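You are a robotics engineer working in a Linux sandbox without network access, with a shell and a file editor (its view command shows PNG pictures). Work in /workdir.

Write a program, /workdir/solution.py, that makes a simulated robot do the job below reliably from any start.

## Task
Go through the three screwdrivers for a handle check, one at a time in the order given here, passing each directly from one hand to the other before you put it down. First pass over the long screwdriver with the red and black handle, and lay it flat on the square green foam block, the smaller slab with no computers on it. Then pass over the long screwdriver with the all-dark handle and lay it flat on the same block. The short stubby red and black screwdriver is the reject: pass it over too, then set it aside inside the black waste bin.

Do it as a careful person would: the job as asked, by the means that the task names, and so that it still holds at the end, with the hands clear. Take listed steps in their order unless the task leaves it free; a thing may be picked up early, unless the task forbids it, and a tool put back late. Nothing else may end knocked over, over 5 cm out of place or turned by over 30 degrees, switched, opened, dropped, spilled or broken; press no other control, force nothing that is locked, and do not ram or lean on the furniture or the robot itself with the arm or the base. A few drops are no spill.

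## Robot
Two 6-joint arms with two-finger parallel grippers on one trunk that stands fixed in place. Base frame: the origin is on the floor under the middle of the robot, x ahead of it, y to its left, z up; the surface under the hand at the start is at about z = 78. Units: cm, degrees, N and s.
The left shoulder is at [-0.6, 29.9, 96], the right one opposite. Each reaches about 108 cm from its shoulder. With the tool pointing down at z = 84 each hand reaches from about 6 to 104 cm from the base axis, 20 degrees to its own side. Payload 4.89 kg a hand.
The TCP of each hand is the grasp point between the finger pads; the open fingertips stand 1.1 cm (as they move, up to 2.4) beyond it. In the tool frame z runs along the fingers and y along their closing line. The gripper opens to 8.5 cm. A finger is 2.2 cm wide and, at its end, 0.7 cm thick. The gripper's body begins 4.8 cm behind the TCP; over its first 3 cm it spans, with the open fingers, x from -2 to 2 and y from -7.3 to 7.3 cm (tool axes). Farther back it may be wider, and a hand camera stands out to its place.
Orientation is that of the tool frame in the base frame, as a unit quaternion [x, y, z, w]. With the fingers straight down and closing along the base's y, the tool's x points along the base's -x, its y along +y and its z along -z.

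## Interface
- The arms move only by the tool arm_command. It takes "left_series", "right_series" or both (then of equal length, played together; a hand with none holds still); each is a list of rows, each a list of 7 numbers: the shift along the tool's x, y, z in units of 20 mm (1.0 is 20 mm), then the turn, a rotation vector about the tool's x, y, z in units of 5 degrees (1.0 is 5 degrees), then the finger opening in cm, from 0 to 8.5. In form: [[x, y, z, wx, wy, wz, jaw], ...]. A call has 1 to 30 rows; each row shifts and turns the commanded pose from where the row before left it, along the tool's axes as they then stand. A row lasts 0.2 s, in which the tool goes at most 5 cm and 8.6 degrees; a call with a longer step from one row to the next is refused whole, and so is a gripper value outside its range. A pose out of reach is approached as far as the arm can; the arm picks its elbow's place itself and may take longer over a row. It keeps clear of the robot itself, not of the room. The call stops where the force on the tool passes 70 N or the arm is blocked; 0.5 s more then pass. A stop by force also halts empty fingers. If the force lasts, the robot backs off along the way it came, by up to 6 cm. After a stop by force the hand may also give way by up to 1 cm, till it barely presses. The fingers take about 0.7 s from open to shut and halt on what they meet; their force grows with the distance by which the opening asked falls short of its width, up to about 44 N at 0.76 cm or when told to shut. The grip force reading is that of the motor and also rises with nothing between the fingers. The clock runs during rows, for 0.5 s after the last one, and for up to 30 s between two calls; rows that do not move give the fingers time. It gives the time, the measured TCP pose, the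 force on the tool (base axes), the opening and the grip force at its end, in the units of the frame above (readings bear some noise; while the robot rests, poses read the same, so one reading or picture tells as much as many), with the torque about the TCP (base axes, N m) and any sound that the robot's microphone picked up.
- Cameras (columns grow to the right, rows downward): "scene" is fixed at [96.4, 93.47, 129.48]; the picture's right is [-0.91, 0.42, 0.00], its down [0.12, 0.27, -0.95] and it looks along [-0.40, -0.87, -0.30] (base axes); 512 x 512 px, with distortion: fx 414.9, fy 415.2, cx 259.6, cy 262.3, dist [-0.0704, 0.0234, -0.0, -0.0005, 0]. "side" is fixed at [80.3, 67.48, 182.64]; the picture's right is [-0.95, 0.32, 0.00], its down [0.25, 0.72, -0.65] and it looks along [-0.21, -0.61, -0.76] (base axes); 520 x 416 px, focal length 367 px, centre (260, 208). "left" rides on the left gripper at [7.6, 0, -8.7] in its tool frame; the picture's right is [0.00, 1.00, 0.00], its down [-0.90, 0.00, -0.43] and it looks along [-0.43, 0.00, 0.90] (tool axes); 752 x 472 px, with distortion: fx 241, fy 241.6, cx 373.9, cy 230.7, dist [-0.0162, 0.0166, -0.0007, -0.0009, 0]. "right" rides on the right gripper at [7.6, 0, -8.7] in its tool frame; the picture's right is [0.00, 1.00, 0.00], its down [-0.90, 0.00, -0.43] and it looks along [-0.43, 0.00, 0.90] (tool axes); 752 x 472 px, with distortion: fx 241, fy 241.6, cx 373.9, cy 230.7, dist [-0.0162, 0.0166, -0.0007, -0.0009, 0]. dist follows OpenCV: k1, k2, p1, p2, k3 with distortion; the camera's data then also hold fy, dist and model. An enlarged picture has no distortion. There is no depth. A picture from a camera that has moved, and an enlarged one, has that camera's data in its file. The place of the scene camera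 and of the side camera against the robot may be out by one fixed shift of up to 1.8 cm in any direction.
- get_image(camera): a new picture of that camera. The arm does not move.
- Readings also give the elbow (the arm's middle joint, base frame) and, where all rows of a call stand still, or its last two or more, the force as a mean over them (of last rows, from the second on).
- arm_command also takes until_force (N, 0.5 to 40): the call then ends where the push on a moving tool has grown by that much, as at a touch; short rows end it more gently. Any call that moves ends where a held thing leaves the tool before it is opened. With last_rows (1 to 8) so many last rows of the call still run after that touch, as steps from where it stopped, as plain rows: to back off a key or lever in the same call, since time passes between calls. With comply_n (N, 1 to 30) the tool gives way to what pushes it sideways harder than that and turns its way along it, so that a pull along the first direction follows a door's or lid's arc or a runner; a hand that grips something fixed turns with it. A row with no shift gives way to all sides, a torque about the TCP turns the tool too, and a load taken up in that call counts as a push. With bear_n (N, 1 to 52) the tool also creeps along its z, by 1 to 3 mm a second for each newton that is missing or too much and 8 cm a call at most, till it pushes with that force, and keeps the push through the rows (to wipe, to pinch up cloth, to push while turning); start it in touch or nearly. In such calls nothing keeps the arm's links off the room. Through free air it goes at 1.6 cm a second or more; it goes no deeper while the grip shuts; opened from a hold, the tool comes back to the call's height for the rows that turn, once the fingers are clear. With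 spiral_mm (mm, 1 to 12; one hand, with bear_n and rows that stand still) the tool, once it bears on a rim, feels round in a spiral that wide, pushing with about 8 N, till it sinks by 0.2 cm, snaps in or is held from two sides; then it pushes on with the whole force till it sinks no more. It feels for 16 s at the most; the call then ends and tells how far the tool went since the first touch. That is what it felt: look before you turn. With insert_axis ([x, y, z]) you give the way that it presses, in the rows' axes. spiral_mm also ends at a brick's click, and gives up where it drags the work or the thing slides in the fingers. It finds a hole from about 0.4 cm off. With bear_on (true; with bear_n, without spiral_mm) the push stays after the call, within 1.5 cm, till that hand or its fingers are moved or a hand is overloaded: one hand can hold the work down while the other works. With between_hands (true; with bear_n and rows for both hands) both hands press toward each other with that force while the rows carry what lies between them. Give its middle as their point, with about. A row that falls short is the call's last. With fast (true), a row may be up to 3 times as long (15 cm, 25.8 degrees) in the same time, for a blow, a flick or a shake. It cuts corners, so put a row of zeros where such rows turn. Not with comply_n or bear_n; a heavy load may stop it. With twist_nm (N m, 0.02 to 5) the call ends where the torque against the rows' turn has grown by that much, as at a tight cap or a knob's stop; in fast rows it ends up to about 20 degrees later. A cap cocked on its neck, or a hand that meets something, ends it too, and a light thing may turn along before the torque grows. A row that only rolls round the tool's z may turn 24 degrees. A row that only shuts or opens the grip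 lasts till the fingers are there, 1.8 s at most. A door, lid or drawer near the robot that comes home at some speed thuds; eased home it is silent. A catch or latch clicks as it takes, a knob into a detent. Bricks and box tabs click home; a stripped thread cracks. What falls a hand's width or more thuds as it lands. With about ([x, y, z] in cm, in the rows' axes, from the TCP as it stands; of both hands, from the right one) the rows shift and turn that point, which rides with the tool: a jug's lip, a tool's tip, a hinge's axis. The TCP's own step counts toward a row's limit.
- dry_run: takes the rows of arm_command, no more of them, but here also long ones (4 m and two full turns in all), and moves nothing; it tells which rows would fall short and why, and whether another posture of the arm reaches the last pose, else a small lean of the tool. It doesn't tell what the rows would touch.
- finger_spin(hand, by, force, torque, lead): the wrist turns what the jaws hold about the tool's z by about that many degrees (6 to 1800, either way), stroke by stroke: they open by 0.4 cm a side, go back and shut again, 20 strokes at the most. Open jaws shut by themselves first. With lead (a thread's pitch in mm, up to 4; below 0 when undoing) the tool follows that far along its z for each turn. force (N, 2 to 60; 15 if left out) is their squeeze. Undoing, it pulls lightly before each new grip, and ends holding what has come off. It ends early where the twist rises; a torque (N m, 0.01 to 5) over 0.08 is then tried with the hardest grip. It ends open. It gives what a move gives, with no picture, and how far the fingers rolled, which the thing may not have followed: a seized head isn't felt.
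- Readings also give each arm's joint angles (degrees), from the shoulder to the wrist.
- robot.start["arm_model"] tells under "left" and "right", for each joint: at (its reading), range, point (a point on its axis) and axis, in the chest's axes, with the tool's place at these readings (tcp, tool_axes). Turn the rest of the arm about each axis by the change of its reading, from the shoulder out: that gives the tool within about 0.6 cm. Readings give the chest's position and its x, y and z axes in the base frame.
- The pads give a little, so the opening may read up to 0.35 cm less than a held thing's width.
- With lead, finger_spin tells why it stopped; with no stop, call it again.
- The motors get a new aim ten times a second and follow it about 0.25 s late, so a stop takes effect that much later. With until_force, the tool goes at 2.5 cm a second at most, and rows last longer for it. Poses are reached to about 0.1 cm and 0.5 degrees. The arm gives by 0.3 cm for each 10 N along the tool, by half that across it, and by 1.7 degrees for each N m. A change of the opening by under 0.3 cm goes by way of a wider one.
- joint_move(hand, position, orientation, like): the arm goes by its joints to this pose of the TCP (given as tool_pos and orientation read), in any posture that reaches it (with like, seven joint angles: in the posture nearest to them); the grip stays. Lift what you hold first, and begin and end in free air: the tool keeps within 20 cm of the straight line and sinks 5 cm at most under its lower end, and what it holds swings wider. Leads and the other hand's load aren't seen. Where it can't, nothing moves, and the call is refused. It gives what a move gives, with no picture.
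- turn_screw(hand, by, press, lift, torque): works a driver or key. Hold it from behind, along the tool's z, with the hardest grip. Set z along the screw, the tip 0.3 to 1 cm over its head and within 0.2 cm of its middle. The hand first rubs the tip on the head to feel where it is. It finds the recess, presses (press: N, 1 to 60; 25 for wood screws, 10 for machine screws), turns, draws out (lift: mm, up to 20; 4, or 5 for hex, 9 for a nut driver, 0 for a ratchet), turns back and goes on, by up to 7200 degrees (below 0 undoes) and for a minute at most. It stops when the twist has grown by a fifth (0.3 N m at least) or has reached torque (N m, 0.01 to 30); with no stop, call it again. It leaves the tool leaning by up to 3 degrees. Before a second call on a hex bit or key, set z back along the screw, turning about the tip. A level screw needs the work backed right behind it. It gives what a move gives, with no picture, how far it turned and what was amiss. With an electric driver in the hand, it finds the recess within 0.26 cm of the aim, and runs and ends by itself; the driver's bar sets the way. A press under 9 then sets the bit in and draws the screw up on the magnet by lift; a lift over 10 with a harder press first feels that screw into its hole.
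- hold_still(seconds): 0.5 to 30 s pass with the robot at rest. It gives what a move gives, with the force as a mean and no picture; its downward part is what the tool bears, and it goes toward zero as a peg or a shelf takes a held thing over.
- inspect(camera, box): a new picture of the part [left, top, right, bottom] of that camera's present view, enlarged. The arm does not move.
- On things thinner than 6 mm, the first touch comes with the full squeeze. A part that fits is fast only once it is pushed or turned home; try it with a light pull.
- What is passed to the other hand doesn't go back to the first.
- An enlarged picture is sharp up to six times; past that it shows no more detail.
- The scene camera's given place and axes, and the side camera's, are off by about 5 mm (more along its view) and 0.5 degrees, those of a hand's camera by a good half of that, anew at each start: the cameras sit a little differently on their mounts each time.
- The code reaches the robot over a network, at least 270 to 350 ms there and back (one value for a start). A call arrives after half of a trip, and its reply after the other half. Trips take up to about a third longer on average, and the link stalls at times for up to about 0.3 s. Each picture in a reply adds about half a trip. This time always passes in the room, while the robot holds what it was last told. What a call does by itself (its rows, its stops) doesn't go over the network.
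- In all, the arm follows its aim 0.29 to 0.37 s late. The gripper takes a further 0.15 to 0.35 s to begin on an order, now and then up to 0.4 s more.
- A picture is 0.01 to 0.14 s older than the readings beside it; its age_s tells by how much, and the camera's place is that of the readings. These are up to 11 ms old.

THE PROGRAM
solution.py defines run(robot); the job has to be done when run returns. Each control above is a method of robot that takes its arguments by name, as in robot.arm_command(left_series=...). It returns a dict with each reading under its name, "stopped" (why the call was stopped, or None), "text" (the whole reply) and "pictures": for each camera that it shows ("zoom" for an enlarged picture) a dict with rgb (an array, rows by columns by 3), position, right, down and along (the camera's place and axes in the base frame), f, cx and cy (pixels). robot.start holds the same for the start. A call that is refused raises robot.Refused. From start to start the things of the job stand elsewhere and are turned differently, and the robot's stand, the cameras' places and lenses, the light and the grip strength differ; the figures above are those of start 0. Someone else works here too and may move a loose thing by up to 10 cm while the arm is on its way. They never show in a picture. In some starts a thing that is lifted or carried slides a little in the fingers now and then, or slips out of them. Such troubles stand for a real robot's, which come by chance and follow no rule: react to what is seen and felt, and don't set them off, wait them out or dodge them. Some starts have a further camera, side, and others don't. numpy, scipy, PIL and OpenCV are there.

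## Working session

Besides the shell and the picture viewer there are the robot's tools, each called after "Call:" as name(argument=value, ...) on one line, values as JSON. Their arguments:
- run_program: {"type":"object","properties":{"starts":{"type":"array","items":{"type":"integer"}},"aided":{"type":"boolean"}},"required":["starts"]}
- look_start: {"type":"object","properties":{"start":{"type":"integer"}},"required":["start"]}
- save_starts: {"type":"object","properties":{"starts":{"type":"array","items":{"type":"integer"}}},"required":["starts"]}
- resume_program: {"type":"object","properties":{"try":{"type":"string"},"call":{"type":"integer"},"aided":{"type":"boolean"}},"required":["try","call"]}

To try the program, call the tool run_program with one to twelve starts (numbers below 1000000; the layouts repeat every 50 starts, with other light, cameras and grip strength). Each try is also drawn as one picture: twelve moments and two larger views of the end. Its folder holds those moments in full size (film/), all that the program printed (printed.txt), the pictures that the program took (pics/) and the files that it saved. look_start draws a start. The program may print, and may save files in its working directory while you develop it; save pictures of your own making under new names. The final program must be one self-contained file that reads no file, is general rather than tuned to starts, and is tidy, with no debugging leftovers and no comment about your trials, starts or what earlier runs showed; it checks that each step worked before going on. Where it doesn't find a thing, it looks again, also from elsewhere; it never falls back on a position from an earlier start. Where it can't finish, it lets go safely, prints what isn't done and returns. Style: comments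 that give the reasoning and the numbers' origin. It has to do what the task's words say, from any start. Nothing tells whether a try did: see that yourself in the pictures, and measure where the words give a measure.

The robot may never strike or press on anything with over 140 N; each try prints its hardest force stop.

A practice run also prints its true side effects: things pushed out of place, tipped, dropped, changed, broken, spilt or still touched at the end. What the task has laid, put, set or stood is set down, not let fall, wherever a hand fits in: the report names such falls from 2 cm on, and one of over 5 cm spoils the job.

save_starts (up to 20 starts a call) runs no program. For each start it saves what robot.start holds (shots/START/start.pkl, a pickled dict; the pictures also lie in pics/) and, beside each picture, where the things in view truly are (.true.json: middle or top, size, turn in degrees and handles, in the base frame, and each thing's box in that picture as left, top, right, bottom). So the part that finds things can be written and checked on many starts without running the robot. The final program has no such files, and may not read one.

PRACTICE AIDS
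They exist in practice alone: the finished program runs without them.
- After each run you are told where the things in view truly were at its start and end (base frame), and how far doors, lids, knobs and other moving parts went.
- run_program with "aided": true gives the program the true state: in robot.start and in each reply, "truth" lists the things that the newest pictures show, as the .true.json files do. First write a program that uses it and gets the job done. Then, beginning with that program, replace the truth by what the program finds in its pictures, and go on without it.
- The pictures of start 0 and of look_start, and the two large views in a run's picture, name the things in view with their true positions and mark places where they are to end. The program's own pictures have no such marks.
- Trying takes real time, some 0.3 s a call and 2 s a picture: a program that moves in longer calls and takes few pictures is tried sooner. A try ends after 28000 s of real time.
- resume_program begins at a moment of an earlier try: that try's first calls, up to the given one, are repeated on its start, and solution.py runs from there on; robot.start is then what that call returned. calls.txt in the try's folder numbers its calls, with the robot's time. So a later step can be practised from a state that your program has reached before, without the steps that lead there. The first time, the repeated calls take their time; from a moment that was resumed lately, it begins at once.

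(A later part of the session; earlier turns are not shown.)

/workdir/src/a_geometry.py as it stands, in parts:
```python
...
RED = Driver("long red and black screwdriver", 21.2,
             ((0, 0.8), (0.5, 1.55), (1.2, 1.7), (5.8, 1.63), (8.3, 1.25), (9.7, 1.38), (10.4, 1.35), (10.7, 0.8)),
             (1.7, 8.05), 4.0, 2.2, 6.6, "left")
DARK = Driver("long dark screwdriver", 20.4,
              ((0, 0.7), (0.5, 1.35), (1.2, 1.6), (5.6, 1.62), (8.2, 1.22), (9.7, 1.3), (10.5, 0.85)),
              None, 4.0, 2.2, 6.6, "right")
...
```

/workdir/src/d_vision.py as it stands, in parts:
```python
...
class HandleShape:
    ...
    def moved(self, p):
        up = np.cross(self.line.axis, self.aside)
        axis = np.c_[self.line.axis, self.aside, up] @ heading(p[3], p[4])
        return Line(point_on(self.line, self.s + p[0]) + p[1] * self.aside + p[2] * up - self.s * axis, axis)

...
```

Call:
run_program(starts=[2,6,16,17,18,19], aided=true)

```text
start 2: the program ran to its end; ended at 453 s after 191 calls; force stops 0; side effects: none; picture: runs/009_start2/film.png
truly, at the start (base frame, cm): flat screwdriver middle [55.0, 38.2, 79.5], turned -171.0 degrees; foam block middle [73.2, 9.2, 79.2], turned 128.0 degrees; cross screwdriver middle [59.8, -43.1, 79.5], turned 50.0 degrees; stubby screwdriver middle [49.9, -16.6, 79.6], turned 161.0 degrees; waste bin middle [84.2, -28.1, 91.5], turned 78.0 degrees
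truly, at the end (base frame, cm): flat screwdriver middle [70.7, 11.7, 82.0], turned -156.0 degrees; foam block middle [73.2, 9.2, 79.2], turned 128.0 degrees; cross screwdriver middle [75.6, 6.4, 82.0], turned 23.0 degrees; stubby screwdriver middle [80.4, -30.8, 79.7], turned -143.0 degrees; waste bin middle [84.2, -28.1, 91.5], turned 78.0 degrees; network cable middle [50.3, 14.6, 78.3]
truly, parts that move: node 1 cooling fan turns from 0 (shut) to 360 (open) degrees: -0 at the start, -0 to -0 on the way, -0 at the end; power strip switch turns from -11 (shut) to 11 (open) degrees: -11 at the start, -11 to -11 on the way, -11 at the end; yellow cable b-end plug latch turns from 0 (shut) to 4 (open) degrees: -0 at the start, -0 to -0 on the way, -0 at the end; yellow cable a-end plug latch turns from 0 (shut) to 4 (open) degrees: -0 at the start, -0 to -0 on the way, -0 at the end; node 1 power button slides from 0 (shut) to 1 (open) mm: -0 at the start, -0 to -0 on the way, -0 at the end; charge level button slides from 0 (shut) to 1 (open) mm: -0 at the start, -0 to -0 on the way, -0 at the end

start 6: the program ran to its end; ended at 404 s after 168 calls; force stops 0; side effects: none; picture: runs/009_start6/film.png
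truly, at the start (base frame, cm): flat screwdriver middle [63.5, 25.6, 79.5], turned 78.0 degrees; foam block middle [71.4, 1.1, 79.2], turned 95.0 degrees; cross screwdriver middle [59.8, -43.9, 79.5], turned -148.0 degrees; stubby screwdriver middle [58.8, -18.3, 79.6], turned -58.0 degrees; waste bin middle [84.8, -26.2, 91.5], turned -174.0 degrees
truly, at the end (base frame, cm): flat screwdriver middle [69.4, 4.7, 82.0], turned 172.0 degrees; foam block middle [71.4, 1.2, 79.2], turned 95.0 degrees; cross screwdriver middle [71.3, -2.6, 82.0], turned -8.0 degrees; stubby screwdriver middle [81.0, -28.7, 79.7], turned -136.0 degrees; waste bin middle [84.8, -26.2, 91.5], turned -174.0 degrees; network cable middle [50.3, 14.6, 78.3]
truly, parts that move: yellow cable b-end plug latch turns from 0 (shut) to 4 (open) degrees: -0 at the start, -0 to -0 on the way, -0 at the end; yellow cable a-end plug latch turns from 0 (shut) to 4 (open) degrees: -0 at the start, -0 to -0 on the way, -0 at the end; node 1 power button slides from 0 (shut) to 1 (open) mm: -0 at the start, -0 to -0 on the way, -0 at the end; charge level button slides from 0 (shut) to 1 (open) mm: -0 at the start, -0 to -0 on the way, -0 at the end

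start 16: the program ran to its end; ended at 368 s after 152 calls; force stops 0; side effects: none; picture: runs/009_start16/film.png
truly, at the start (base frame, cm): flat screwdriver middle [57.6, 38.7, 79.5], turned 20.0 degrees; foam block middle [83.5, -9.6, 79.2], turned -167.0 degrees; cross screwdriver middle [53.4, -35.6, 79.5], turned 23.0 degrees; stubby screwdriver middle [50.4, -20.3, 79.6], turned -110.0 degrees; waste bin middle [79.1, -37.7, 91.5], turned -88.0 degrees
truly, at the end (base frame, cm): flat screwdriver middle [79.7, -10.1, 82.0], turned 106.0 degrees; foam block middle [83.6, -9.5, 79.2], turned -167.0 degrees; cross screwdriver middle [86.5, -8.5, 82.0], turned 107.0 degrees; stubby screwdriver middle [74.9, -39.7, 79.7], turned -138.0 degrees; waste bin middle [79.1, -37.7, 91.5], turned -88.0 degrees; network cable middle [50.3, 14.6, 78.3]
truly, parts that move: yellow cable a-end plug latch turns from 0 (shut) to 4 (open) degrees: -0 at the start, -0 to -0 on the way, -0 at the end; yellow cable b-end plug latch turns from 0 (shut) to 4 (open) degrees: -0 at the start, -0 to -0 on the way, -0 at the end; charge level button slides from 0 (shut) to 1 (open) mm: -0 at the start, -0 to -0 on the way, -0 at the end; monitor power button slides from 0 (shut) to 2 (open) mm: -0 at the start, -0 to -0 on the way, -0 at the end

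start 17: the program ran to its end; ended at 371 s after 149 calls; force stops 0; side effects: none; picture: runs/009_start17/film.png
truly, at the start (base frame, cm): flat screwdriver middle [55.6, 39.3, 79.5], turned -173.0 degrees; foam block middle [69.9, 3.8, 79.2], turned -91.0 degrees; cross screwdriver middle [58.2, -30.0, 79.5], turned -134.0 degrees; stubby screwdriver middle [51.0, -15.3, 79.6], turned -90.0 degrees; waste bin middle [83.7, -31.7, 91.5], turned -77.0 degrees
truly, at the end (base frame, cm): flat screwdriver middle [69.6, 7.1, 82.0], turned 165.0 degrees; foam block middle [70.0, 3.7, 79.2], turned -92.0 degrees; cross screwdriver middle [69.8, -0.4, 82.0], turned -19.0 degrees; stubby screwdriver middle [79.6, -33.9, 79.7], turned -140.0 degrees; waste bin middle [83.7, -31.7, 91.5], turned -77.0 degrees; network cable middle [50.3, 14.6, 78.3]
truly, parts that move: node 1 cooling fan turns from 0 (shut) to 360 (open) degrees: -0 at the start, -0 to -0 on the way, -0 at the end; power strip switch turns from -11 (shut) to 11 (open) degrees: -11 at the start, -11 to -11 on the way, -11 at the end; yellow cable b-end plug latch turns from 0 (shut) to 4 (open) degrees: -0 at the start, -0 to -0 on the way, -0 at the end; yellow cable a-end plug latch turns from 0 (shut) to 4 (open) degrees: -0 at the start, -0 to -0 on the way, -0 at the end; node 1 power button slides from 0 (shut) to 1 (open) mm: -0 at the start, -0 to -0 on the way, -0 at the end; monitor power button slides from 0 (shut) to 2 (open) mm: -0 at the start, -0 to -0 on the way, -0 at the end

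start 18: the program ran to its end; ended at 370 s after 151 calls; force stops 0; side effects: none; picture: runs/009_start18/film.png
truly, at the start (base frame, cm): flat screwdriver middle [58.5, 37.4, 79.5], turned 29.0 degrees; foam block middle [77.5, -0.3, 79.2], turned -133.0 degrees; cross screwdriver middle [56.8, -44.2, 79.5], turned -23.0 degrees; stubby screwdriver middle [46.2, -23.1, 79.6], turned 63.0 degrees; waste bin middle [84.3, -40.7, 91.5], turned 175.0 degrees
truly, at the end (base frame, cm): flat screwdriver middle [79.8, 2.8, 82.0], turned 123.0 degrees; foam block middle [77.5, -0.2, 79.2], turned -133.0 degrees; cross screwdriver middle [74.2, -1.4, 82.0], turned 123.0 degrees; stubby screwdriver middle [80.0, -42.6, 79.7], turned -150.0 degrees; waste bin middle [84.3, -40.7, 91.5], turned 175.0 degrees; network cable middle [50.3, 14.6, 78.3]
truly, parts that move: yellow cable a-end plug latch turns from 0 (shut) to 4 (open) degrees: -0 at the start, -0 to -0 on the way, -0 at the end; yellow cable b-end plug latch turns from 0 (shut) to 4 (open) degrees: -0 at the start, -0 to -0 on the way, -0 at the end; charge level button slides from 0 (shut) to 1 (open) mm: -0 at the start, -0 to -0 on the way, -0 at the end; monitor power button slides from 0 (shut) to 2 (open) mm: -0 at the start, -0 to -0 on the way, -0 at the end

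start 19: the program ran to its end; ended at 447 s after 179 calls; force stops 0; side effects: none; picture: runs/009_start19/film.png
truly, at the start (base frame, cm): flat screwdriver middle [57.9, 41.7, 79.5], turned 161.0 degrees; foam block middle [67.4, 18.8, 79.2], turned 89.0 degrees; cross screwdriver middle [55.4, -27.6, 79.5], turned 152.0 degrees; stubby screwdriver middle [48.2, -7.2, 79.6], turned 15.0 degrees; waste bin middle [79.7, -22.1, 91.5], turned 179.0 degrees
truly, at the end (base frame, cm): flat screwdriver middle [66.6, 21.3, 82.0], turned 168.0 degrees; foam block middle [67.5, 18.8, 79.2], turned 89.0 degrees; cross screwdriver middle [67.4, 14.9, 82.0], turned -13.0 degrees; stubby screwdriver middle [75.7, -24.5, 79.7], turned -146.0 degrees; waste bin middle [79.7, -22.1, 91.5], turned 179.0 degrees; network cable middle [50.3, 19.6, 78.3]
truly, parts that move: node 1 cooling fan turns from 0 (shut) to 360 (open) degrees: -0 at the start, -0 to -0 on the way, -0 at the end; yellow cable b-end plug latch turns from 0 (shut) to 4 (open) degrees: -0 at the start, -0 to -0 on the way, -0 at the end; yellow cable a-end plug latch turns from 0 (shut) to 4 (open) degrees: -0 at the start, -0 to -0 on the way, -0 at the end; node 1 power button slides from 0 (shut) to 1 (open) mm: -0 at the start, -0 to -0 on the way, -0 at the end; charge level button slides from 0 (shut) to 1 (open) mm: -0 at the start, -0 to -0 on the way, -0 at the end
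```

```bash
cd /workdir && cut -c1-150 runs/009_start2/out.txt | head -120; grep -h -v "^    \|^end" runs/009_start{6,16,17,18,19}/out.txt | cut -c1-170
```

```text
    bin 4 [ 0.26 -0.23]
    foam 4 find flat [-0.36 -0.2 ] -0.3
    cand 5 flat e1.08 0.86 0.72 sh 0.52 0.26 [ 0.1 -0.2 -0.  -0.   0. ]
    cand 6 flat e0.00 0.4 0.36 sh 0.11 0.23 [ 19.5  54.    0.  150.1   0. ]
    cand 7 flat e0.00 0.42 0.46 sh 0.08 0.6 [19.  83.9  0.  40.9  0.1]
    fit 10 pick flat/seen_again m0.89 seen 31 [-0.1 -0.1 -0.   0.3  0. ]
    fit 14 pick flat/seen_again m0.89 seen 30 [-0.1 -0.1 -0.   0.2  0. ]
    fit 16 pick flat/seen_again m0.87 seen 31 [-0.1 -0.1 -0.   0.1  0. ]
    took 17 left 3.35 s 2.1 axis [0.77 0.   0.64]
    held 23 pass_over flat/check_hold m0.85 fit [ 0.  -0.   0.1 -0.   1.2] plan [ 0.  -0.   0.2 -0.  -0.8]
    took 27 right 3.24 s 6.7 axis [ 0.85  0.   -0.53]
    letgo 28 left [57.1 11.3 90.1]
    held 32 pass_over flat/check_hold m0.85 fit [ 0.1 -0.   0.1  0.3  1.1] plan [ 0.2 -0.   0.3  0.3 -0.3]
    foam 36 lay flat/block_moved [-0.71 -0.37] -0.0
   ! 38 87.4 lay flat stopped in row 17 (right hand): the force on the tool changed by as mu 8.52 3.24 [51.92, 21.83, 122.04] [73.49, 12.99, 82.75]
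    foam 41 lay flat/block_moved [-0.84 -0.48] 0.6
    letgo 42 right [73.48 12.98 82.68]
    bin 48 [ 0.19 -0.25]
    foam 48 find flat [-0.43 -0.23] -0.1
    cand 49 flat e1.08 0.85 0.71 0.69 sh 0.6 0.09 [-0.1 -0.2 -0.1 -0.   0. ]
    cand 50 flat e0.00 0.4 0.36 sh 0.11 0.23 [ 36.8  18.5  -2.5 135.6   0. ]
    cand 51 flat e0.00 0.41 0.45 sh 0.08 0.6 [44.  47.5 -2.5 25.8  0.1]
    bin 53 [ 0.26 -0.25]
    foam 53 find cross [-0.42 -0.22] -0.1
    cand 54 cross e1.07 0.85 0.79 sh 0.6 0.08 [-0.2  0.2  0.  -1.2  0. ]
    cand 55 cross e0.85 0.59 0.62 sh 0.44 0.54 [102.6  37.1   0.1  33.5   0.1]
    cand 56 cross e0.80 0.59 0.58 sh 0.42 0.43 [100.1  34.7  -0.   37.8   0. ]
    fit 59 pick cross/seen_again m0.88 seen 24 [-0.4  0.2  0.  -0.1  0. ]
    fit 62 pick cross/seen_again m0.86 seen 15 [-0.6  0.1  0.   0.3  0. ]
    fit 64 pick cross/seen_again m0.77 seen 10 [-1.   0.1  0.1 -0.5  0. ]
    took 65 right 3.36 s 2.1 axis [-0.85  0.    0.53]
   ! 67 145.0 pass_over cross stopped in row 11 (right hand): the held thing left the tool; the comm 8.52 0.02 [45.97, 44.13, 119.98] [55.06, -27.24, 
long dark screwdriver: it slipped out of the right hand
    bin 75 [ 0.2  -0.19]
    foam 75 find cross [-0.43 -0.21] -0.2
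    cand 76 cross e1.12 0.89 0.8 sh 0.6 0.11 [-0.1  0.1 -0.  -1.2  0. ]
    cand 77 cross e0.85 0.59 0.63 sh 0.48 0.47 [98.  13.5  0.1 23.6  0.1]
    cand 78 cross e0.82 0.6 0.6 sh 0.53 0.1 [83.6  6.2 -0.  27.2  0. ]
    fit 81 pick cross/seen_again m0.81 seen 24 [-0.7  0.2  0.   0.   0. ]
   ~ moved 84 pick cross cross [59.0, -31.6, 79.5] 60.0 -> [63.6, -26.2, 79.5] 60.0 0
    fit 85 pick cross/seen_again m0.80 seen 13 [ 0.5  0.1 -0.5 -0.8  0. ]
long dark screwdriver: it isn't where it was seen
    bin 92 [ 0.29 -0.22]
    foam 92 find cross [-0.4  -0.19] -0.1
    cand 93 cross e1.11 0.88 0.79 sh 0.6 0.15 [ 0.1  0.2  0.  -1.2  0. ]
    cand 94 cross e0.84 0.61 0.58 sh 0.5 0.42 [91.1 14.8  0.1 23.4  0. ]
    cand 95 cross e0.81 0.59 0.59 sh 0.53 0.11 [76.8  7.4 -0.1 27.6  0. ]
    fit 98 pick cross/seen_again m0.82 seen 24 [-0.4  0.2  0.1 -0.6  0. ]
    fit 102 pick cross/seen_again m0.80 seen 15 [-1.2  0.2  0.1  0.3  0. ]
    fit 104 pick cross/seen_again m0.75 seen 10 [-2.   0.2  0.2 -0.   0. ]
    took 105 right 3.37 s 2.1 axis [-0.85  0.    0.53]
    held 110 pass_over cross/check_hold m0.81 fit [-0.1 -0.   0.3  1.8 -1.3] plan [-0.6 -0.1  0.3  1.8  0.1]
    took 114 left 3.33 s 6.7 axis [ 0.91  0.   -0.41]
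    letgo 115 right [59.34  0.85 90.39]
    held 119 pass_over cross/check_hold m0.85 fit [-0.3  0.1  0.   2.  -2.9] plan [-0.5  0.1  0.3  2.   0.9]
    foam 123 lay cross/block_moved [-0.35 -0.3 ] -0.9
   ! 125 272.2 lay cross stopped in row 16 (left hand): the force on the tool changed by as muc 3.33 8.54 [72.4, 5.14, 82.84] [52.04, -21.92, 122.06]
    foam 128 lay cross/block_moved [-0.44 -0.3 ] -0.1
    letgo 129 left [72.38  5.16 82.82]
    bin 135 [ 0.2  -0.24]
    foam 135 find cross [-0.42 -0.2 ] -0.0
    cand 136 cross e1.10 0.88 0.78 0.76 sh 0.55 0.09 [-0.3  0.2  0.  -1.4  0. ]
    cand 137 cross e0.83 0.57 0.6 sh 0.41 0.48 [41.8 37.  -2.4 60.1  0.1]
    cand 138 cross e0.83 0.6 0.61 sh 0.55 0.1 [34.6 22.6 -2.5 64.1  0. ]
    bin 140 [ 0.22 -0.24]
    foam 140 find stubby [-0.42 -0.21] -0.0
    cand 141 stubby e1.08 0.86 0.74 sh 0.6 0.12 [ 0.  -0.1  0.  -0.3  0. ]
    cand 142 stubby e0.00 0.38 0.37 0.47 sh 0.17 0.04 [ -9.5 -24.5   2.   68.2   2.4]
    cand 143 stubby e0.00 0.53 0.48 sh 0.54 0.23 [-11.4 -36.2   2.4  43.9   0.2]
    fit 147 pick stubby/seen_again m0.87 seen 17 [ 0.2 -0.1  0.  -0.1  0. ]
    fit 150 pick stubby/seen_again m0.87 seen 16 [ 0.1 -0.1  0.  -1.   0. ]
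    fit 152 pick stubby/seen_again m0.81 seen 17 [ 0.2 -0.1  0.  -0.8  0. ]
    took 153 left 3.56 s 2.2 axis [0.99 0.   0.16]
    held 158 pass_over stubby/check_hold m0.82 fit [ 0.2  0.1  0.2 -9.3 -6.6] plan [ 0.1  0.2  0.2 -6.9 -3.5]
    took 162 right 0.59 s 8.2 axis [-0.57  0.   -0.82]
    letgo 163 left [52.76 10.39 92.29]
    held 167 pass_over stubby/check_hold m0.78 fit [  0.1  -1.1   0.2 -10.3   0.8] plan [-0.2 -0.3 -0.1 -6.   0. ]
    bin 171 [0.22 0.07]
   ! 175 412.5 put_in_bin stopped in row 27 (right hand): the force on the tool changed by as mu 8.55 0.59 [51.86, 21.91, 121.92] [81.66, -29.29, 86.7
   ~ moved 177 put_in_bin stubby [83.2, -28.7, 82.8] -135.0 -> [80.4, -30.8, 79.7] -143.0 114
    letgo 177 right [ 81.66 -29.29  86.72]
    bin 183 [ 0.2  -0.22]
    foam 183 find flat [-0.44 -0.2 ] -0.1
    cand 184 flat e1.08 0.85 0.71 0.69 sh 0.6 0.09 [-0.1 -0.2 -0.1 -0.   0. ]
    cand 185 flat e0.00 0.44 0.48 0.45 sh 0.52 0.1 [  13.8    6.8    0.  -176.6    0.2]
    cand 186 flat e0.00 0.34 0.26 0.22 sh 0.18 0.14 [   7.8    6.1   -0.  -106.2    0.1]
    bin 188 [ 0.18 -0.22]
    foam 188 find cross [-0.44 -0.19] -0.1
    cand 189 cross e1.11 0.88 0.78 0.76 sh 0.55 0.09 [-0.3  0.2  0.  -1.5  0. ]
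    cand 190 cross e0.84 0.57 0.61 sh 0.54 0.5 [41.7 37.1 -2.4 60.4  0.1]
    cand 191 cross e0.82 0.59 0.59 sh 0.09 0.55 [34.7 22.6 -2.5 64.3  0. ]
All three were passed over; the long ones lie on the block, the stubby is in the bin.
end 435.3 {'flat': ([70.7, 11.7, 82.0], -156.0, 0), 'foam': ([73.2, 9.2, 79.2], 128.0, 0), 'cross': ([75.6, 6.4, 82.0], 23.0, 0), 'stubby': ([80.4, -3
   ! 37 89.3 lay flat stopped in row 15 (right hand): the force on the tool changed by as mu 8.51 3.36 [51.97, 22.04, 121.93] [73.62, 3.98, 82.81]
   ~ moved 61 pick cross cross [59.8, -43.9, 79.5] -148.0 -> [65.3, -37.0, 79.5] -150.0 0
long dark screwdriver: it isn't where it was seen
   ! 103 230.6 lay cross stopped in row 14 (left hand): the force on the tool changed by as muc 3.38 8.54 [62.77, -1.44, 83.08] [52.14, -22.08, 122.21]
   ~ moved 154 put_in_bin stubby [83.6, -26.7, 82.8] -135.0 -> [81.0, -28.7, 79.7] -136.0 114
All three were passed over; the long ones lie on the block, the stubby is in the bin.
   ! 37 87.7 lay flat stopped in row 13 (right hand): the force on the tool changed by as mu 8.52 3.19 [52.12, 21.89, 121.86] [80.77, -13.53, 83.04]
   ! 86 192.6 lay cross stopped in row 13 (left hand): the force on the tool changed by as muc 3.08 8.5 [87.32, -10.81, 82.89] [52.26, -22.24, 122.06]
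   ! 136 322.7 put_in_bin stopped in row 27 (right hand): the force on the tool changed by as mu 8.52 0.61 [51.8, 22.14, 122.06] [76.14, -38.23, 86.94]
   ~ moved 138 put_in_bin stubby [77.6, -37.8, 82.8] -141.0 -> [74.9, -39.7, 79.7] -138.0 114
All three were passed over; the long ones lie on the block, the stubby is in the bin.
   ! 36 87.2 lay flat stopped in row 16 (right hand): the force on the tool changed by as mu 8.49 3.29 [52.18, 22.11, 121.99] [72.99, 6.22, 82.78]
   ! 83 191.5 lay cross stopped in row 16 (left hand): the force on the tool changed by as muc 3.4 8.55 [61.77, 2.28, 82.68] [52.14, -22.04, 122.14]
   ! 133 329.3 put_in_bin stopped in row 26 (right hand): the force on the tool changed by as mu 8.52 0.62 [51.89, 21.87, 121.95] [80.75, -32.58, 86.83]
   ~ moved 135 put_in_bin stubby [82.2, -32.0, 82.8] -137.0 -> [79.6, -33.9, 79.7] -140.0 114
All three were passed over; the long ones lie on the block, the stubby is in the bin.
   ! 36 85.0 lay flat stopped in row 17 (right hand): the force on the tool changed by as mu 8.48 3.32 [52.1, 22.01, 122.14] [81.8, -0.28, 82.71]
   ! 84 188.7 lay cross stopped in row 16 (left hand): the force on the tool changed by as muc 3.21 8.53 [75.78, -3.75, 82.85] [51.92, -21.97, 122.07]
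   ! 135 328.2 put_in_bin stopped in row 25 (right hand): the force on the tool changed by as mu 8.53 0.6 [52.14, 21.83, 122.06] [81.09, -41.69, 86.98]
   ~ moved 137 put_in_bin stubby [82.8, -41.2, 82.8] -145.0 -> [80.0, -42.6, 79.7] -150.0 114
All three were passed over; the long ones lie on the block, the stubby is in the bin.
   ! 18 39.2 pick flat stopped in row 8 (left hand): the held thing left the tool; the comman 0.0 8.51 [66.31, 39.59, 90.25] [45.83, -44.09, 120.02]
long red and black screwdriver: it slipped out of the left hand
   ! 60 147.7 lay flat stopped in row 18 (right hand): the force on the tool changed by as mu 8.53 3.14 [51.98, 22.06, 121.93] [69.98, 20.85, 82.62]
   ! 112 263.6 lay cross stopped in row 14 (left hand): the force on the tool changed by as muc 3.2 8.54 [59.09, 16.55, 83.13] [51.96, -21.99, 122.03]
   ~ moved 165 put_in_bin stubby [78.8, -22.9, 82.9] -126.0 -> [75.7, -24.5, 79.7] -146.0 114
All three were passed over; the long ones lie on the block, the stubby is in the bin.
```

Call:
run_program(starts=[20,21,22,24,25,26,27,28,29,30,31,32], aided=true)

```text
start 20: the program ran to its end; ended at 471 s after 196 calls; force stops 0; side effects: none; picture: runs/010_start20/film.png
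truly, at the start (base frame, cm): flat screwdriver middle [58.7, 36.5, 79.5], turned -81.0 degrees; foam block middle [79.5, 2.2, 79.2], turned -1.0 degrees; cross screwdriver middle [60.0, -34.0, 79.5], turned -76.0 degrees; stubby screwdriver middle [48.9, -9.8, 79.6], turned 79.0 degrees; waste bin middle [82.4, -36.8, 91.5], turned 63.0 degrees
truly, at the end (base frame, cm): flat screwdriver middle [78.6, 5.9, 82.0], turned 164.0 degrees; foam block middle [79.4, 2.3, 79.2], turned -1.0 degrees; cross screwdriver middle [76.9, -1.0, 82.0], turned 168.0 degrees; stubby screwdriver middle [79.4, -40.5, 79.3], turned -157.0 degrees; waste bin middle [82.4, -36.8, 91.5], turned 63.0 degrees; network cable middle [50.3, 14.6, 78.3]
truly, parts that move: grey cable a-end plug latch turns from 0 (shut) to 4 (open) degrees: -0 at the start, -0 to -0 on the way, -0 at the end; power strip switch turns from -11 (shut) to 11 (open) degrees: -11 at the start, -11 to -11 on the way, -11 at the end; yellow cable b-end plug latch turns from 0 (shut) to 4 (open) degrees: -0 at the start, -0 to -0 on the way, -0 at the end; yellow cable a-end plug latch turns from 0 (shut) to 4 (open) degrees: -0 at the start, -0 to -0 on the way, -0 at the end; charge level button slides from 0 (shut) to 1 (open) mm: -0 at the start, -0 to -0 on the way, -0 at the end; node 1 power button slides from 0 (shut) to 1 (open) mm: -0 at the start, -0 to -0 on the way, -0 at the end; monitor power button slides from 0 (shut) to 2 (open) mm: -0 at the start, -0 to -0 on the way, -0 at the end

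start 21: the program ran to its end; ended at 377 s after 178 calls; force stops 0; side effects: none; picture: runs/010_start21/film.png
truly, at the start (base frame, cm): flat screwdriver middle [54.3, 44.3, 79.5], turned -153.0 degrees; foam block middle [71.4, 5.4, 79.2], turned -12.0 degrees; cross screwdriver middle [57.1, -36.5, 79.5], turned 40.0 degrees; stubby screwdriver middle [47.9, -13.9, 79.6], turned 113.0 degrees; waste bin middle [82.3, -22.6, 91.5], turned -101.0 degrees
truly, at the end (base frame, cm): flat screwdriver middle [67.3, 5.4, 82.0], turned -115.0 degrees; foam block middle [71.3, 5.3, 79.2], turned -11.0 degrees; cross screwdriver middle [57.1, -36.5, 79.5], turned 40.0 degrees; stubby screwdriver middle [47.9, -13.9, 79.6], turned 113.0 degrees; waste bin middle [82.3, -22.6, 91.5], turned -101.0 degrees; network cable middle [50.3, 19.6, 78.3]
truly, parts that move: power strip switch turns from -11 (shut) to 11 (open) degrees: -11 at the start, -11 to -11 on the way, -11 at the end; node 1 cooling fan turns from 0 (shut) to 360 (open) degrees: -0 at the start, -0 to -0 on the way, -0 at the end; yellow cable a-end plug latch turns from 0 (shut) to 4 (open) degrees: -0 at the start, -0 to -0 on the way, -0 at the end; yellow cable b-end plug latch turns from 0 (shut) to 4 (open) degrees: -0 at the start, -0 to -0 on the way, -0 at the end

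start 22: the program ran to its end; ended at 392 s after 154 calls; force stops 0; side effects: none; picture: runs/010_start22/film.png
truly, at the start (base frame, cm): flat screwdriver middle [55.1, 34.4, 79.5], turned 157.0 degrees; foam block middle [69.7, 3.4, 79.2], turned -63.0 degrees; cross screwdriver middle [54.5, -41.3, 79.5], turned -98.0 degrees; stubby screwdriver middle [48.8, -17.9, 79.6], turned 20.0 degrees; waste bin middle [77.3, -29.9, 91.5], turned 169.0 degrees
truly, at the end (base frame, cm): flat screwdriver middle [67.4, 5.8, 82.0], turned -164.0 degrees; foam block middle [69.7, 3.4, 79.2], turned -63.0 degrees; cross screwdriver middle [70.7, -0.4, 82.0], turned 10.0 degrees; stubby screwdriver middle [73.4, -32.6, 79.7], turned -136.0 degrees; waste bin middle [77.3, -29.9, 91.5], turned 168.0 degrees; network cable middle [50.3, 14.6, 78.3]
truly, parts that move: yellow cable b-end plug latch turns from 0 (shut) to 4 (open) degrees: -0 at the start, -0 to -0 on the way, -0 at the end; node 1 cooling fan turns from 0 (shut) to 360 (open) degrees: -0 at the start, -0 to -0 on the way, -0 at the end; yellow cable a-end plug latch turns from 0 (shut) to 4 (open) degrees: -0 at the start, -0 to -0 on the way, -0 at the end; charge level button slides from 0 (shut) to 1 (open) mm: -0 at the start, -0 to -0 on the way, -0 at the end

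start 24: the program ran to its end; ended at 372 s after 151 calls; force stops 0; side effects: none; picture: runs/010_start24/film.png
truly, at the start (base frame, cm): flat screwdriver middle [59.4, 45.1, 79.5], turned -2.0 degrees; foam block middle [86.0, -2.4, 79.2], turned -6.0 degrees; cross screwdriver middle [62.5, -41.0, 79.5], turned -107.0 degrees; stubby screwdriver middle [54.1, -13.8, 79.6], turned 43.0 degrees; waste bin middle [84.6, -28.2, 91.5], turned -86.0 degrees
truly, at the end (base frame, cm): flat screwdriver middle [85.0, 0.5, 82.0], turned 163.0 degrees; foam block middle [86.1, -2.4, 79.2], turned -6.0 degrees; cross screwdriver middle [85.1, -7.3, 82.0], turned -26.0 degrees; stubby screwdriver middle [80.7, -30.7, 79.7], turned -135.0 degrees; waste bin middle [84.6, -28.2, 91.5], turned -86.0 degrees; network cable middle [50.3, 14.6, 78.3]
truly, parts that move: grey cable a-end plug latch turns from 0 (shut) to 4 (open) degrees: -0 at the start, -0 to -0 on the way, -0 at the end; grey cable b-end plug latch turns from 0 (shut) to 4 (open) degrees: -0 at the start, -0 to -0 on the way, -0 at the end; yellow cable b-end plug latch turns from 0 (shut) to 4 (open) degrees: -0 at the start, -0 to -0 on the way, -0 at the end; yellow cable a-end plug latch turns from 0 (shut) to 4 (open) degrees: -0 at the start, -0 to -0 on the way, -0 at the end; charge level button slides from 0 (shut) to 1 (open) mm: -0 at the start, -0 to -0 on the way, -0 at the end

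start 25: the program ran to its end; ended at 421 s after 171 calls; force stops 0; side effects: none; picture: runs/010_start25/film.png
truly, at the start (base frame, cm): flat screwdriver middle [58.3, 40.3, 79.5], turned -31.0 degrees; foam block middle [83.6, -3.3, 79.2], turned -18.0 degrees; cross screwdriver middle [56.8, -32.1, 79.5], turned -116.0 degrees; stubby screwdriver middle [46.9, -7.6, 79.6], turned 32.0 degrees; waste bin middle [83.1, -30.8, 91.5], turned 176.0 degrees
truly, at the end (base frame, cm): flat screwdriver middle [84.2, 0.2, 82.0], turned 150.0 degrees; foam block middle [83.7, -3.3, 79.2], turned -18.0 degrees; cross screwdriver middle [81.6, -5.8, 82.0], turned 148.0 degrees; stubby screwdriver middle [79.1, -33.3, 79.9], turned -145.0 degrees; waste bin middle [83.1, -30.8, 91.5], turned 176.0 degrees; network cable middle [50.3, 19.6, 78.3]
truly, parts that move: grey cable a-end plug latch turns from 0 (shut) to 4 (open) degrees: -0 at the start, -0 to -0 on the way, -0 at the end; yellow cable a-end plug latch turns from 0 (shut) to 4 (open) degrees: -0 at the start, -0 to -0 on the way, -0 at the end; yellow cable b-end plug latch turns from 0 (shut) to 4 (open) degrees: -0 at the start, -0 to -0 on the way, -0 at the end; charge level button slides from 0 (shut) to 1 (open) mm: -0 at the start, -0 to -0 on the way, -0 at the end; monitor power button slides from 0 (shut) to 2 (open) mm: -0 at the start, -0 to -0 on the way, -0 at the end

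start 26: the program ran to its end; ended at 408 s after 173 calls; force stops 0; side effects: none; picture: runs/010_start26/film.png
truly, at the start (base frame, cm): flat screwdriver middle [61.2, 19.6, 79.5], turned -86.0 degrees; foam block middle [81.3, -6.0, 79.2], turned 30.0 degrees; cross screwdriver middle [58.3, -41.9, 79.5], turned -132.0 degrees; stubby screwdriver middle [52.9, -15.7, 79.6], turned -162.0 degrees; waste bin middle [81.6, -43.5, 91.5], turned -98.0 degrees
truly, at the end (base frame, cm): flat screwdriver middle [77.4, -5.1, 82.0], turned 107.0 degrees; foam block middle [81.3, -6.0, 79.2], turned 30.0 degrees; cross screwdriver middle [84.7, -5.9, 82.0], turned -73.0 degrees; stubby screwdriver middle [77.4, -45.0, 79.7], turned -149.0 degrees; waste bin middle [81.6, -43.5, 91.5], turned -98.0 degrees
truly, parts that move: yellow cable b-end plug latch turns from 0 (shut) to 4 (open) degrees: -0 at the start, -0 to -0 on the way, -0 at the end; node 1 cooling fan turns from 0 (shut) to 360 (open) degrees: -0 at the start, -0 to -0 on the way, -0 at the end; yellow cable a-end plug latch turns from 0 (shut) to 4 (open) degrees: -0 at the start, -0 to -0 on the way, -0 at the end; charge level button slides from 0 (shut) to 1 (open) mm: -0 at the start, -0 to -0 on the way, -0 at the end; node 1 power button slides from 0 (shut) to 1 (open) mm: -0 at the start, -0 to -0 on the way, -0 at the end

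start 27: the program ran to its end; ended at 414 s after 167 calls; force stops 0; side effects: none; picture: runs/010_start27/film.png
truly, at the start (base frame, cm): flat screwdriver middle [69.3, 25.5, 79.5], turned 88.0 degrees; foam block middle [74.9, -1.7, 79.2], turned 162.0 degrees; cross screwdriver middle [58.4, -33.5, 79.5], turned -26.0 degrees; stubby screwdriver middle [52.8, -19.8, 79.6], turned -156.0 degrees; waste bin middle [86.9, -38.8, 91.5], turned -40.0 degrees
truly, at the end (base frame, cm): flat screwdriver middle [71.6, -0.9, 82.0], turned -123.0 degrees; foam block middle [74.7, -1.7, 79.2], turned 162.0 degrees; cross screwdriver middle [78.4, -3.1, 82.0], turned 59.0 degrees; stubby screwdriver middle [82.9, -41.2, 79.7], turned -139.0 degrees; waste bin middle [86.9, -38.8, 91.5], turned -40.0 degrees
truly, parts that move: yellow cable b-end plug latch turns from 0 (shut) to 4 (open) degrees: -0 at the start, -0 to -0 on the way, -0 at the end; yellow cable a-end plug latch turns from 0 (shut) to 4 (open) degrees: -0 at the start, -0 to -0 on the way, -0 at the end; charge level button slides from 0 (shut) to 1 (open) mm: -0 at the start, -0 to -0 on the way, -0 at the end

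start 28: the program ran to its end; ended at 472 s after 199 calls; force stops 0; side effects: none; picture: runs/010_start28/film.png
truly, at the start (base frame, cm): flat screwdriver middle [55.0, 43.0, 79.5], turned 132.0 degrees; foam block middle [75.6, 4.2, 79.2], turned 110.0 degrees; cross screwdriver middle [53.5, -30.9, 79.5], turned -111.0 degrees; stubby screwdriver middle [51.3, -8.4, 79.6], turned 158.0 degrees; waste bin middle [74.2, -33.3, 91.5], turned -177.0 degrees
truly, at the end (base frame, cm): flat screwdriver middle [73.2, 6.8, 82.0], turned -170.0 degrees; foam block middle [75.6, 4.3, 79.2], turned 110.0 degrees; cross screwdriver middle [74.6, 0.7, 82.0], turned -175.0 degrees; stubby screwdriver middle [70.3, -35.9, 79.7], turned -140.0 degrees; waste bin middle [74.2, -33.3, 91.5], turned -177.0 degrees; network cable middle [50.3, 19.6, 78.3]
truly, parts that move: yellow cable b-end plug latch turns from 0 (shut) to 4 (open) degrees: -0 at the start, -0 to -0 on the way, -0 at the end; yellow cable a-end plug latch turns from 0 (shut) to 4 (open) degrees: -0 at the start, -0 to -0 on the way, -0 at the end; charge level button slides from 0 (shut) to 1 (open) mm: -0 at the start, -0 to -0 on the way, -0 at the end

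start 29: the program ran to its end; ended at 371 s after 150 calls; force stops 0; side effects: none; picture: runs/010_start29/film.png
truly, at the start (base frame, cm): flat screwdriver middle [57.9, 35.8, 79.5], turned -152.0 degrees; foam block middle [78.9, -7.0, 79.2], turned 158.0 degrees; cross screwdriver middle [58.2, -46.5, 79.5], turned -100.0 degrees; stubby screwdriver middle [50.2, -25.5, 79.6], turned 172.0 degrees; waste bin middle [81.2, -43.4, 91.5], turned -128.0 degrees
truly, at the end (base frame, cm): flat screwdriver middle [79.7, -4.0, 82.0], turned 144.0 degrees; foam block middle [78.8, -7.0, 79.2], turned 158.0 degrees; cross screwdriver middle [75.6, -9.4, 82.0], turned 145.0 degrees; stubby screwdriver middle [77.2, -45.9, 79.7], turned -137.0 degrees; waste bin middle [81.2, -43.4, 91.5], turned -128.0 degrees
truly, parts that move: power strip switch turns from -11 (shut) to 11 (open) degrees: -11 at the start, -11 to -11 on the way, -11 at the end; node 1 cooling fan turns from 0 (shut) to 360 (open) degrees: -0 at the start, -0 to -0 on the way, -0 at the end; yellow cable b-end plug latch turns from 0 (shut) to 4 (open) degrees: -0 at the start, -0 to -0 on the way, -0 at the end; yellow cable a-end plug latch turns from 0 (shut) to 4 (open) degrees: -0 at the start, -0 to -0 on the way, -0 at the end; charge level button slides from 0 (shut) to 1 (open) mm: -0 at the start, -0 to -0 on the way, -0 at the end; monitor power button slides from 0 (shut) to 2 (open) mm: -0 at the start, -0 to -0 on the way, -0 at the end

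start 30: the program ran to its end; ended at 361 s after 151 calls; force stops 0; side effects: none; picture: runs/010_start30/film.png
truly, at the start (base frame, cm): flat screwdriver middle [56.0, 34.9, 79.5], turned 74.0 degrees; foam block middle [66.9, -1.7, 79.2], turned -29.0 degrees; cross screwdriver middle [53.2, -26.5, 79.5], turned -17.0 degrees; stubby screwdriver middle [42.6, -10.8, 79.6], turned -71.0 degrees; waste bin middle [77.0, -30.0, 91.5], turned 90.0 degrees
truly, at the end (base frame, cm): flat screwdriver middle [62.6, -0.6, 82.0], turned -135.0 degrees; foam block middle [66.9, -1.7, 79.2], turned -29.0 degrees; cross screwdriver middle [70.0, -3.0, 82.0], turned 46.0 degrees; stubby screwdriver middle [73.6, -33.1, 79.7], turned -126.0 degrees; waste bin middle [77.0, -30.0, 91.5], turned 90.0 degrees; network cable middle [45.3, 14.6, 78.3]
truly, parts that move: yellow cable b-end plug latch turns from 0 (shut) to 4 (open) degrees: -0 at the start, -0 to -0 on the way, -0 at the end; yellow cable a-end plug latch turns from 0 (shut) to 4 (open) degrees: -0 at the start, -0 to -0 on the way, -0 at the end; charge level button slides from 0 (shut) to 1 (open) mm: -0 at the start, -0 to -0 on the way, -0 at the end

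start 31: the program ran to its end; ended at 371 s after 151 calls; force stops 0; side effects: none; picture: runs/010_start31/film.png
truly, at the start (base frame, cm): flat screwdriver middle [57.0, 44.9, 79.5], turned 33.0 degrees; foam block middle [84.6, 2.5, 79.2], turned -163.0 degrees; cross screwdriver middle [55.1, -35.2, 79.5], turned 134.0 degrees; stubby screwdriver middle [46.4, -13.1, 79.6], turned 150.0 degrees; waste bin middle [83.8, -34.0, 91.5], turned -174.0 degrees
truly, at the end (base frame, cm): flat screwdriver middle [82.9, 6.0, 82.0], turned -177.0 degrees; foam block middle [84.7, 2.5, 79.2], turned -163.0 degrees; cross screwdriver middle [83.3, -1.0, 82.0], turned -179.0 degrees; stubby screwdriver middle [80.0, -36.9, 79.3], turned -166.0 degrees; waste bin middle [83.8, -34.0, 91.5], turned -174.0 degrees; network cable middle [50.3, 19.6, 78.3]
truly, parts that move: yellow cable b-end plug latch turns from 0 (shut) to 4 (open) degrees: -0 at the start, -0 to -0 on the way, -0 at the end; yellow cable a-end plug latch turns from 0 (shut) to 4 (open) degrees: -0 at the start, -0 to -0 on the way, -0 at the end; charge level button slides from 0 (shut) to 1 (open) mm: -0 at the start, -0 to -0 on the way, -0 at the end; node 1 power button slides from 0 (shut) to 1 (open) mm: -0 at the start, -0 to -0 on the way, -0 at the end; monitor power button slides from 0 (shut) to 2 (open) mm: -0 at the start, -0 to -0 on the way, -0 at the end

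start 32: the program ran to its end; ended at 361 s after 158 calls; force stops 0; side effects: bin tipped; bin was pushed out of place; picture: runs/010_start32/film.png
truly, at the start (base frame, cm): flat screwdriver middle [58.8, 34.2, 79.5], turned 103.0 degrees; foam block middle [62.9, 10.5, 79.2], turned 177.0 degrees; cross screwdriver middle [53.3, -24.8, 79.5], turned -171.0 degrees; stubby screwdriver middle [46.6, -5.2, 79.6], turned 47.0 degrees; waste bin middle [79.2, -26.5, 91.5], turned -102.0 degrees
truly, at the end (base frame, cm): flat screwdriver middle [60.6, 13.8, 82.0], turned 74.0 degrees; foam block middle [63.0, 10.8, 79.2], turned 177.0 degrees; cross screwdriver middle [67.5, -29.4, 79.5], turned -48.0 degrees; stubby screwdriver middle [46.6, -5.2, 79.6], turned 47.0 degrees; waste bin middle [76.7, -63.0, 11.4], turned -110.0 degrees; network cable middle [45.3, 19.6, 78.3]
truly, parts that move: yellow cable b-end plug latch turns from 0 (shut) to 4 (open) degrees: -0 at the start, -0 to -0 on the way, -0 at the end; yellow cable a-end plug latch turns from 0 (shut) to 4 (open) degrees: -0 at the start, -0 to -0 on the way, -0 at the end; node 1 power button slides from 0 (shut) to 1 (open) mm: -0 at the start, -0 to -0 on the way, -0 at the end; charge level button slides from 0 (shut) to 1 (open) mm: -0 at the start, -0 to -0 on the way, -0 at the end
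```

```bash
cd /workdir && cat > dev/events.sh <<'E'
#!/bin/bash
for f in "$@"; do echo "$(basename $f): $(grep -v '^    \|^end\|^All three\|the force on the tool changed\|~ moved.*put_in_bin stubby' $f/out.txt | sed 's/; the comm.*\[\(.*\)\] \[\(.*\)/ [\1] [\2/; s/stopped in row//; s/long red and black screwdriver/RED/; s/long dark screwdriver/DARK/' | cut -c1-130 | tr '\n' '|')"; done
E
chmod +x dev/events.sh; dev/events.sh runs/010_start{20,22,24,25,26,27,28,29,30,31}; echo; sed -n '/find cross/,$p' runs/010_start21/out.txt | cut -c1-150 | head -24; echo;  sed -n '/find cross/,$p' runs/010_start32/out.txt | cut -c1-190 | head -44
```

```text
010_start20:    ! 83 190.4 lay cross  11 (left hand): the held thing left the tool [71.74, 1.32, 90.2] [51.95, -22.09, 121.94]|DARK: it slipped out of the left hand|   ! 104 235.2 pick cross  8 (left hand): the held thing left the tool [65.82, 0.36, 89.85] [46.0, -44.09, 120.06]|DARK: it slipped out of the left hand|
010_start22: 
010_start24: 
010_start25:    ~ moved 60 pick cross cross [56.8, -32.1, 79.5] -116.0 -> [63.7, -26.4, 79.5] -113.0 0|DARK: it isn't where it was seen|
010_start26:    ! 19 40.4 pass_over flat  10 (left hand): the held thing left the tool [60.7, 11.19, 90.12] [46.1, -44.11, 119.92]|RED: it slipped out of the left hand|
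010_start27:    ~ moved 61 pick cross cross [58.4, -33.5, 79.5] -26.0 -> [65.9, -30.3, 79.5] -26.0 22|DARK: it isn't where it was seen|
010_start28:    ! 69 156.9 pass_over cross  10 (right hand): the held thing left the tool [46.19, 43.93, 119.72] [46.88, -12.32, 115.96]|DARK: it slipped out of the right hand|   ! 91 202.7 pick cross  8 (right hand): the held thing left the tool [46.19, 44.13, 119.93] [45.97, -15.62, 88.69]|DARK: it slipped out of the right hand|
010_start29: 
010_start30: 
010_start31: 

    foam 51 find cross [-0.29 -0.15] -0.5
    cand 52 cross e1.08 0.86 0.79 sh 0.6 0.14 [ 0.  0.  0. -1.  0.]
    cand 53 cross e0.89 0.66 0.75 sh 0.5 0.12 [85.3 37.7  0.  38.7  0.2]
    cand 54 cross e0.00 0.53 0.54 sh 0.54 0.42 [  96.2   51.9   -0.  -126.8    0. ]
    fit 57 pick cross/seen_again m0.85 seen 24 [-0.9 -0.3  0.1  1.8  0. ]
    fit 61 pick cross/seen_again m0.83 seen 15 [-1.5 -0.2  0.1  1.7  0. ]
    fit 63 pick cross/seen_again m0.77 seen 11 [-3.9 -0.3  0.3  3.   0. ]
long dark screwdriver: it isn't where it was seen
    bin 70 [ 0.74 -0.43]
    foam 70 find cross [-0.32 -0.15] -0.5
    cand 71 cross e1.08 0.85 0.78 sh 0.6 0.14 [ 0.  0.  0. -1.  0.]
    cand 72 cross e0.90 0.67 0.73 sh 0.48 0.11 [85.4 37.7 -0.  38.2  0.2]
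    cand 73 cross e1.06 0.84 0.82 sh 0.5 0.41 [ 100.3   54.8    0.3 -131.1    0. ]
    fit 76 pick cross/seen_again m0.86 seen 24 [-0.8 -0.3  0.1  1.8  0. ]
    fit 80 pick cross/seen_again m0.85 seen 15 [-1.5 -0.3  0.1  2.   0. ]
    fit 82 pick cross/seen_again m0.75 seen 11 [-3.9 -0.3  0.3  2.3  0. ]
long dark screwdriver: it isn't where it was seen
    bin 89 [ 0.79 -0.46]
    foam 89 find cross [-0.3  -0.16] -0.4
    cand 90 cross e1.08 0.85 0.78 sh 0.6 0.14 [ 0.  -0.   0.  -0.9  0. ]
    cand 91 cross e0.87 0.64 0.7 sh 0.47 0.12 [85.3 37.7  0.  38.   0.2]
    cand 92 cross e1.00 0.78 0.76 sh 0.51 0.42 [ 100.4   54.9    0.4 -131.6    0. ]
    fit 95 pick cross/seen_again m0.87 seen 24 [-0.9 -0.2  0.1  1.6  0. ]
    fit 99 pick cross/seen_again m0.84 seen 15 [-1.5 -0.2  0.1  1.6  0. ]

    foam 57 find cross [0.24 0.44] -0.0
    cand 58 cross e1.13 0.91 0.81 sh 0.6 0.12 [-0.6 -0.3  0.  -0.2  0. ]
    cand 59 cross e0.88 0.66 0.65 sh 0.51 0.21 [ -38.4  -66.3   -0.1 -100.4    0. ]
    cand 60 cross e0.77 0.55 0.53 sh 0.44 0.58 [-39.4 -73.9   0.  -98.4   0. ]
    fit 63 pick cross/seen_again m0.82 seen 27 [-0.4 -0.2  0.   1.4  0. ]
    fit 66 pick cross/seen_again m0.71 seen 18 [-0.  -0.3 -0.   3.9  0. ]
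    fit 68 pick cross/seen_again m0.71 seen 13 [ 0.3 -0.4 -0.   6.   0. ]
    took 69 right 3.23 s 6.8 axis [ 0.91  0.   -0.41]
    held 74 pass_over cross/check_hold m0.77 fit [-0.6 -0.   0.3 -0.2 -3.6] plan [-0.4 -0.  -0.  -0.2 -0.1]
    took 78 left 3.29 s 2.2 axis [-0.85  0.    0.53]
    letgo 79 right [56.39 -7.31 90.04]
    held 83 pass_over cross/check_hold m0.78 fit [-0.5 -0.   0.6  0.  -2.4] plan [-0.8 -0.   0.1  0.   0.2]
    foam 87 lay cross/block_moved [ 0.11 -0.31] 1.1
   ! 89 215.2 lay cross stopped in row 15 (left hand): the force on the tool changed by as muc 3.29 8.54 [64.35, 3.13, 82.87] [52.18, -21.91, 122.05]
long dark screwdriver: the foam block isn't to be seen
    foam 95 lay cross/block_moved [ 0.14 -0.37] 1.2
   ! 97 230.4 lay cross stopped in row 14 (left hand): the force on the tool changed by as muc 3.29 8.54 [64.31, 2.9, 82.94] [52.19, -21.91, 122.05]
long dark screwdriver: the foam block isn't to be seen
    foam 103 lay cross/block_moved [ 0.1  -0.33] 0.3
   ! 105 246.3 lay cross stopped in row 16 (left hand): the force on the tool changed by as muc 3.29 8.54 [64.49, 3.09, 82.85] [52.18, -21.91, 122.05]
long dark screwdriver: the foam block isn't to be seen
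    foam 111 lay cross/block_moved [ 0.12 -0.32] 0.1
   ! 113 262.1 lay cross stopped in row 16 (left hand): the force on the tool changed by as muc 3.29 8.54 [64.28, 3.0, 82.71] [52.19, -21.91, 122.05]
long dark screwdriver: the foam block isn't to be seen
    foam 119 lay cross/block_moved [ 0.12 -0.32] -0.1
   ! 121 277.4 lay cross stopped in row 13 (left hand): the force on the tool changed by as muc 3.29 8.54 [64.33, 2.82, 83.0] [52.18, -21.91, 122.05]
long dark screwdriver: the foam block isn't to be seen
    foam 127 lay cross/block_moved [ 0.15 -0.31] 0.0
   ! 129 292.8 lay cross stopped in row 14 (left hand): the force on the tool changed by as muc 3.25 8.54 [64.16, 2.91, 82.8] [52.18, -21.91, 122.05]
long dark screwdriver: the foam block isn't to be seen
    foam 135 lay cross/block_moved [ 0.13 -0.36] 0.2
   ! 137 309.2 lay cross stopped in row 18 (left hand): the force on the tool changed by as muc 3.25 8.54 [64.33, 3.02, 82.66] [52.17, -21.91, 122.06]
long dark screwdriver: the foam block isn't to be seen
    foam 143 lay cross/block_moved [ 0.14 -0.34] 0.1
   ! 145 325.6 lay cross stopped in row 17 (left hand): the force on the tool changed by as muc 3.25 8.54 [64.3, 2.86, 82.61] [52.18, -21.91, 122.06]
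long dark screwdriver: the foam block isn't to be seen
   ~ moved 149 finish waste [79.2, -26.5, 91.5] -102.0 -> [76.8, -66.7, 51.1] 106.0 100
   ~ moved 150 finish waste [76.8, -66.7, 51.1] 106.0 -> [76.7, -63.0, 11.4] -110.0 83
   ! 151 344.4 finish stopped in row 17 (left hand): the force on the tool changed by as muc 3.25 8.54 [61.2, -22.76, 80.57] [52.18, -21.91, 122.05]
    letgo 153 left [ 61.21 -22.77  80.59]
Not done: long dark screwdriver, stubby screwdriver, long red and black screwdriver.
end 361.0 {'flat': ([60.6, 13.8, 82.0], 74.0, 0), 'foam': ([63.0, 10.8, 79.2], 177.0, 0), 'cross': ([67.5, -29.4, 79.5], -48.0, 0), 'stubby': ([46.6, -5.2, 79.6], 47.0, 0), 'waste': ([76.7, 
```

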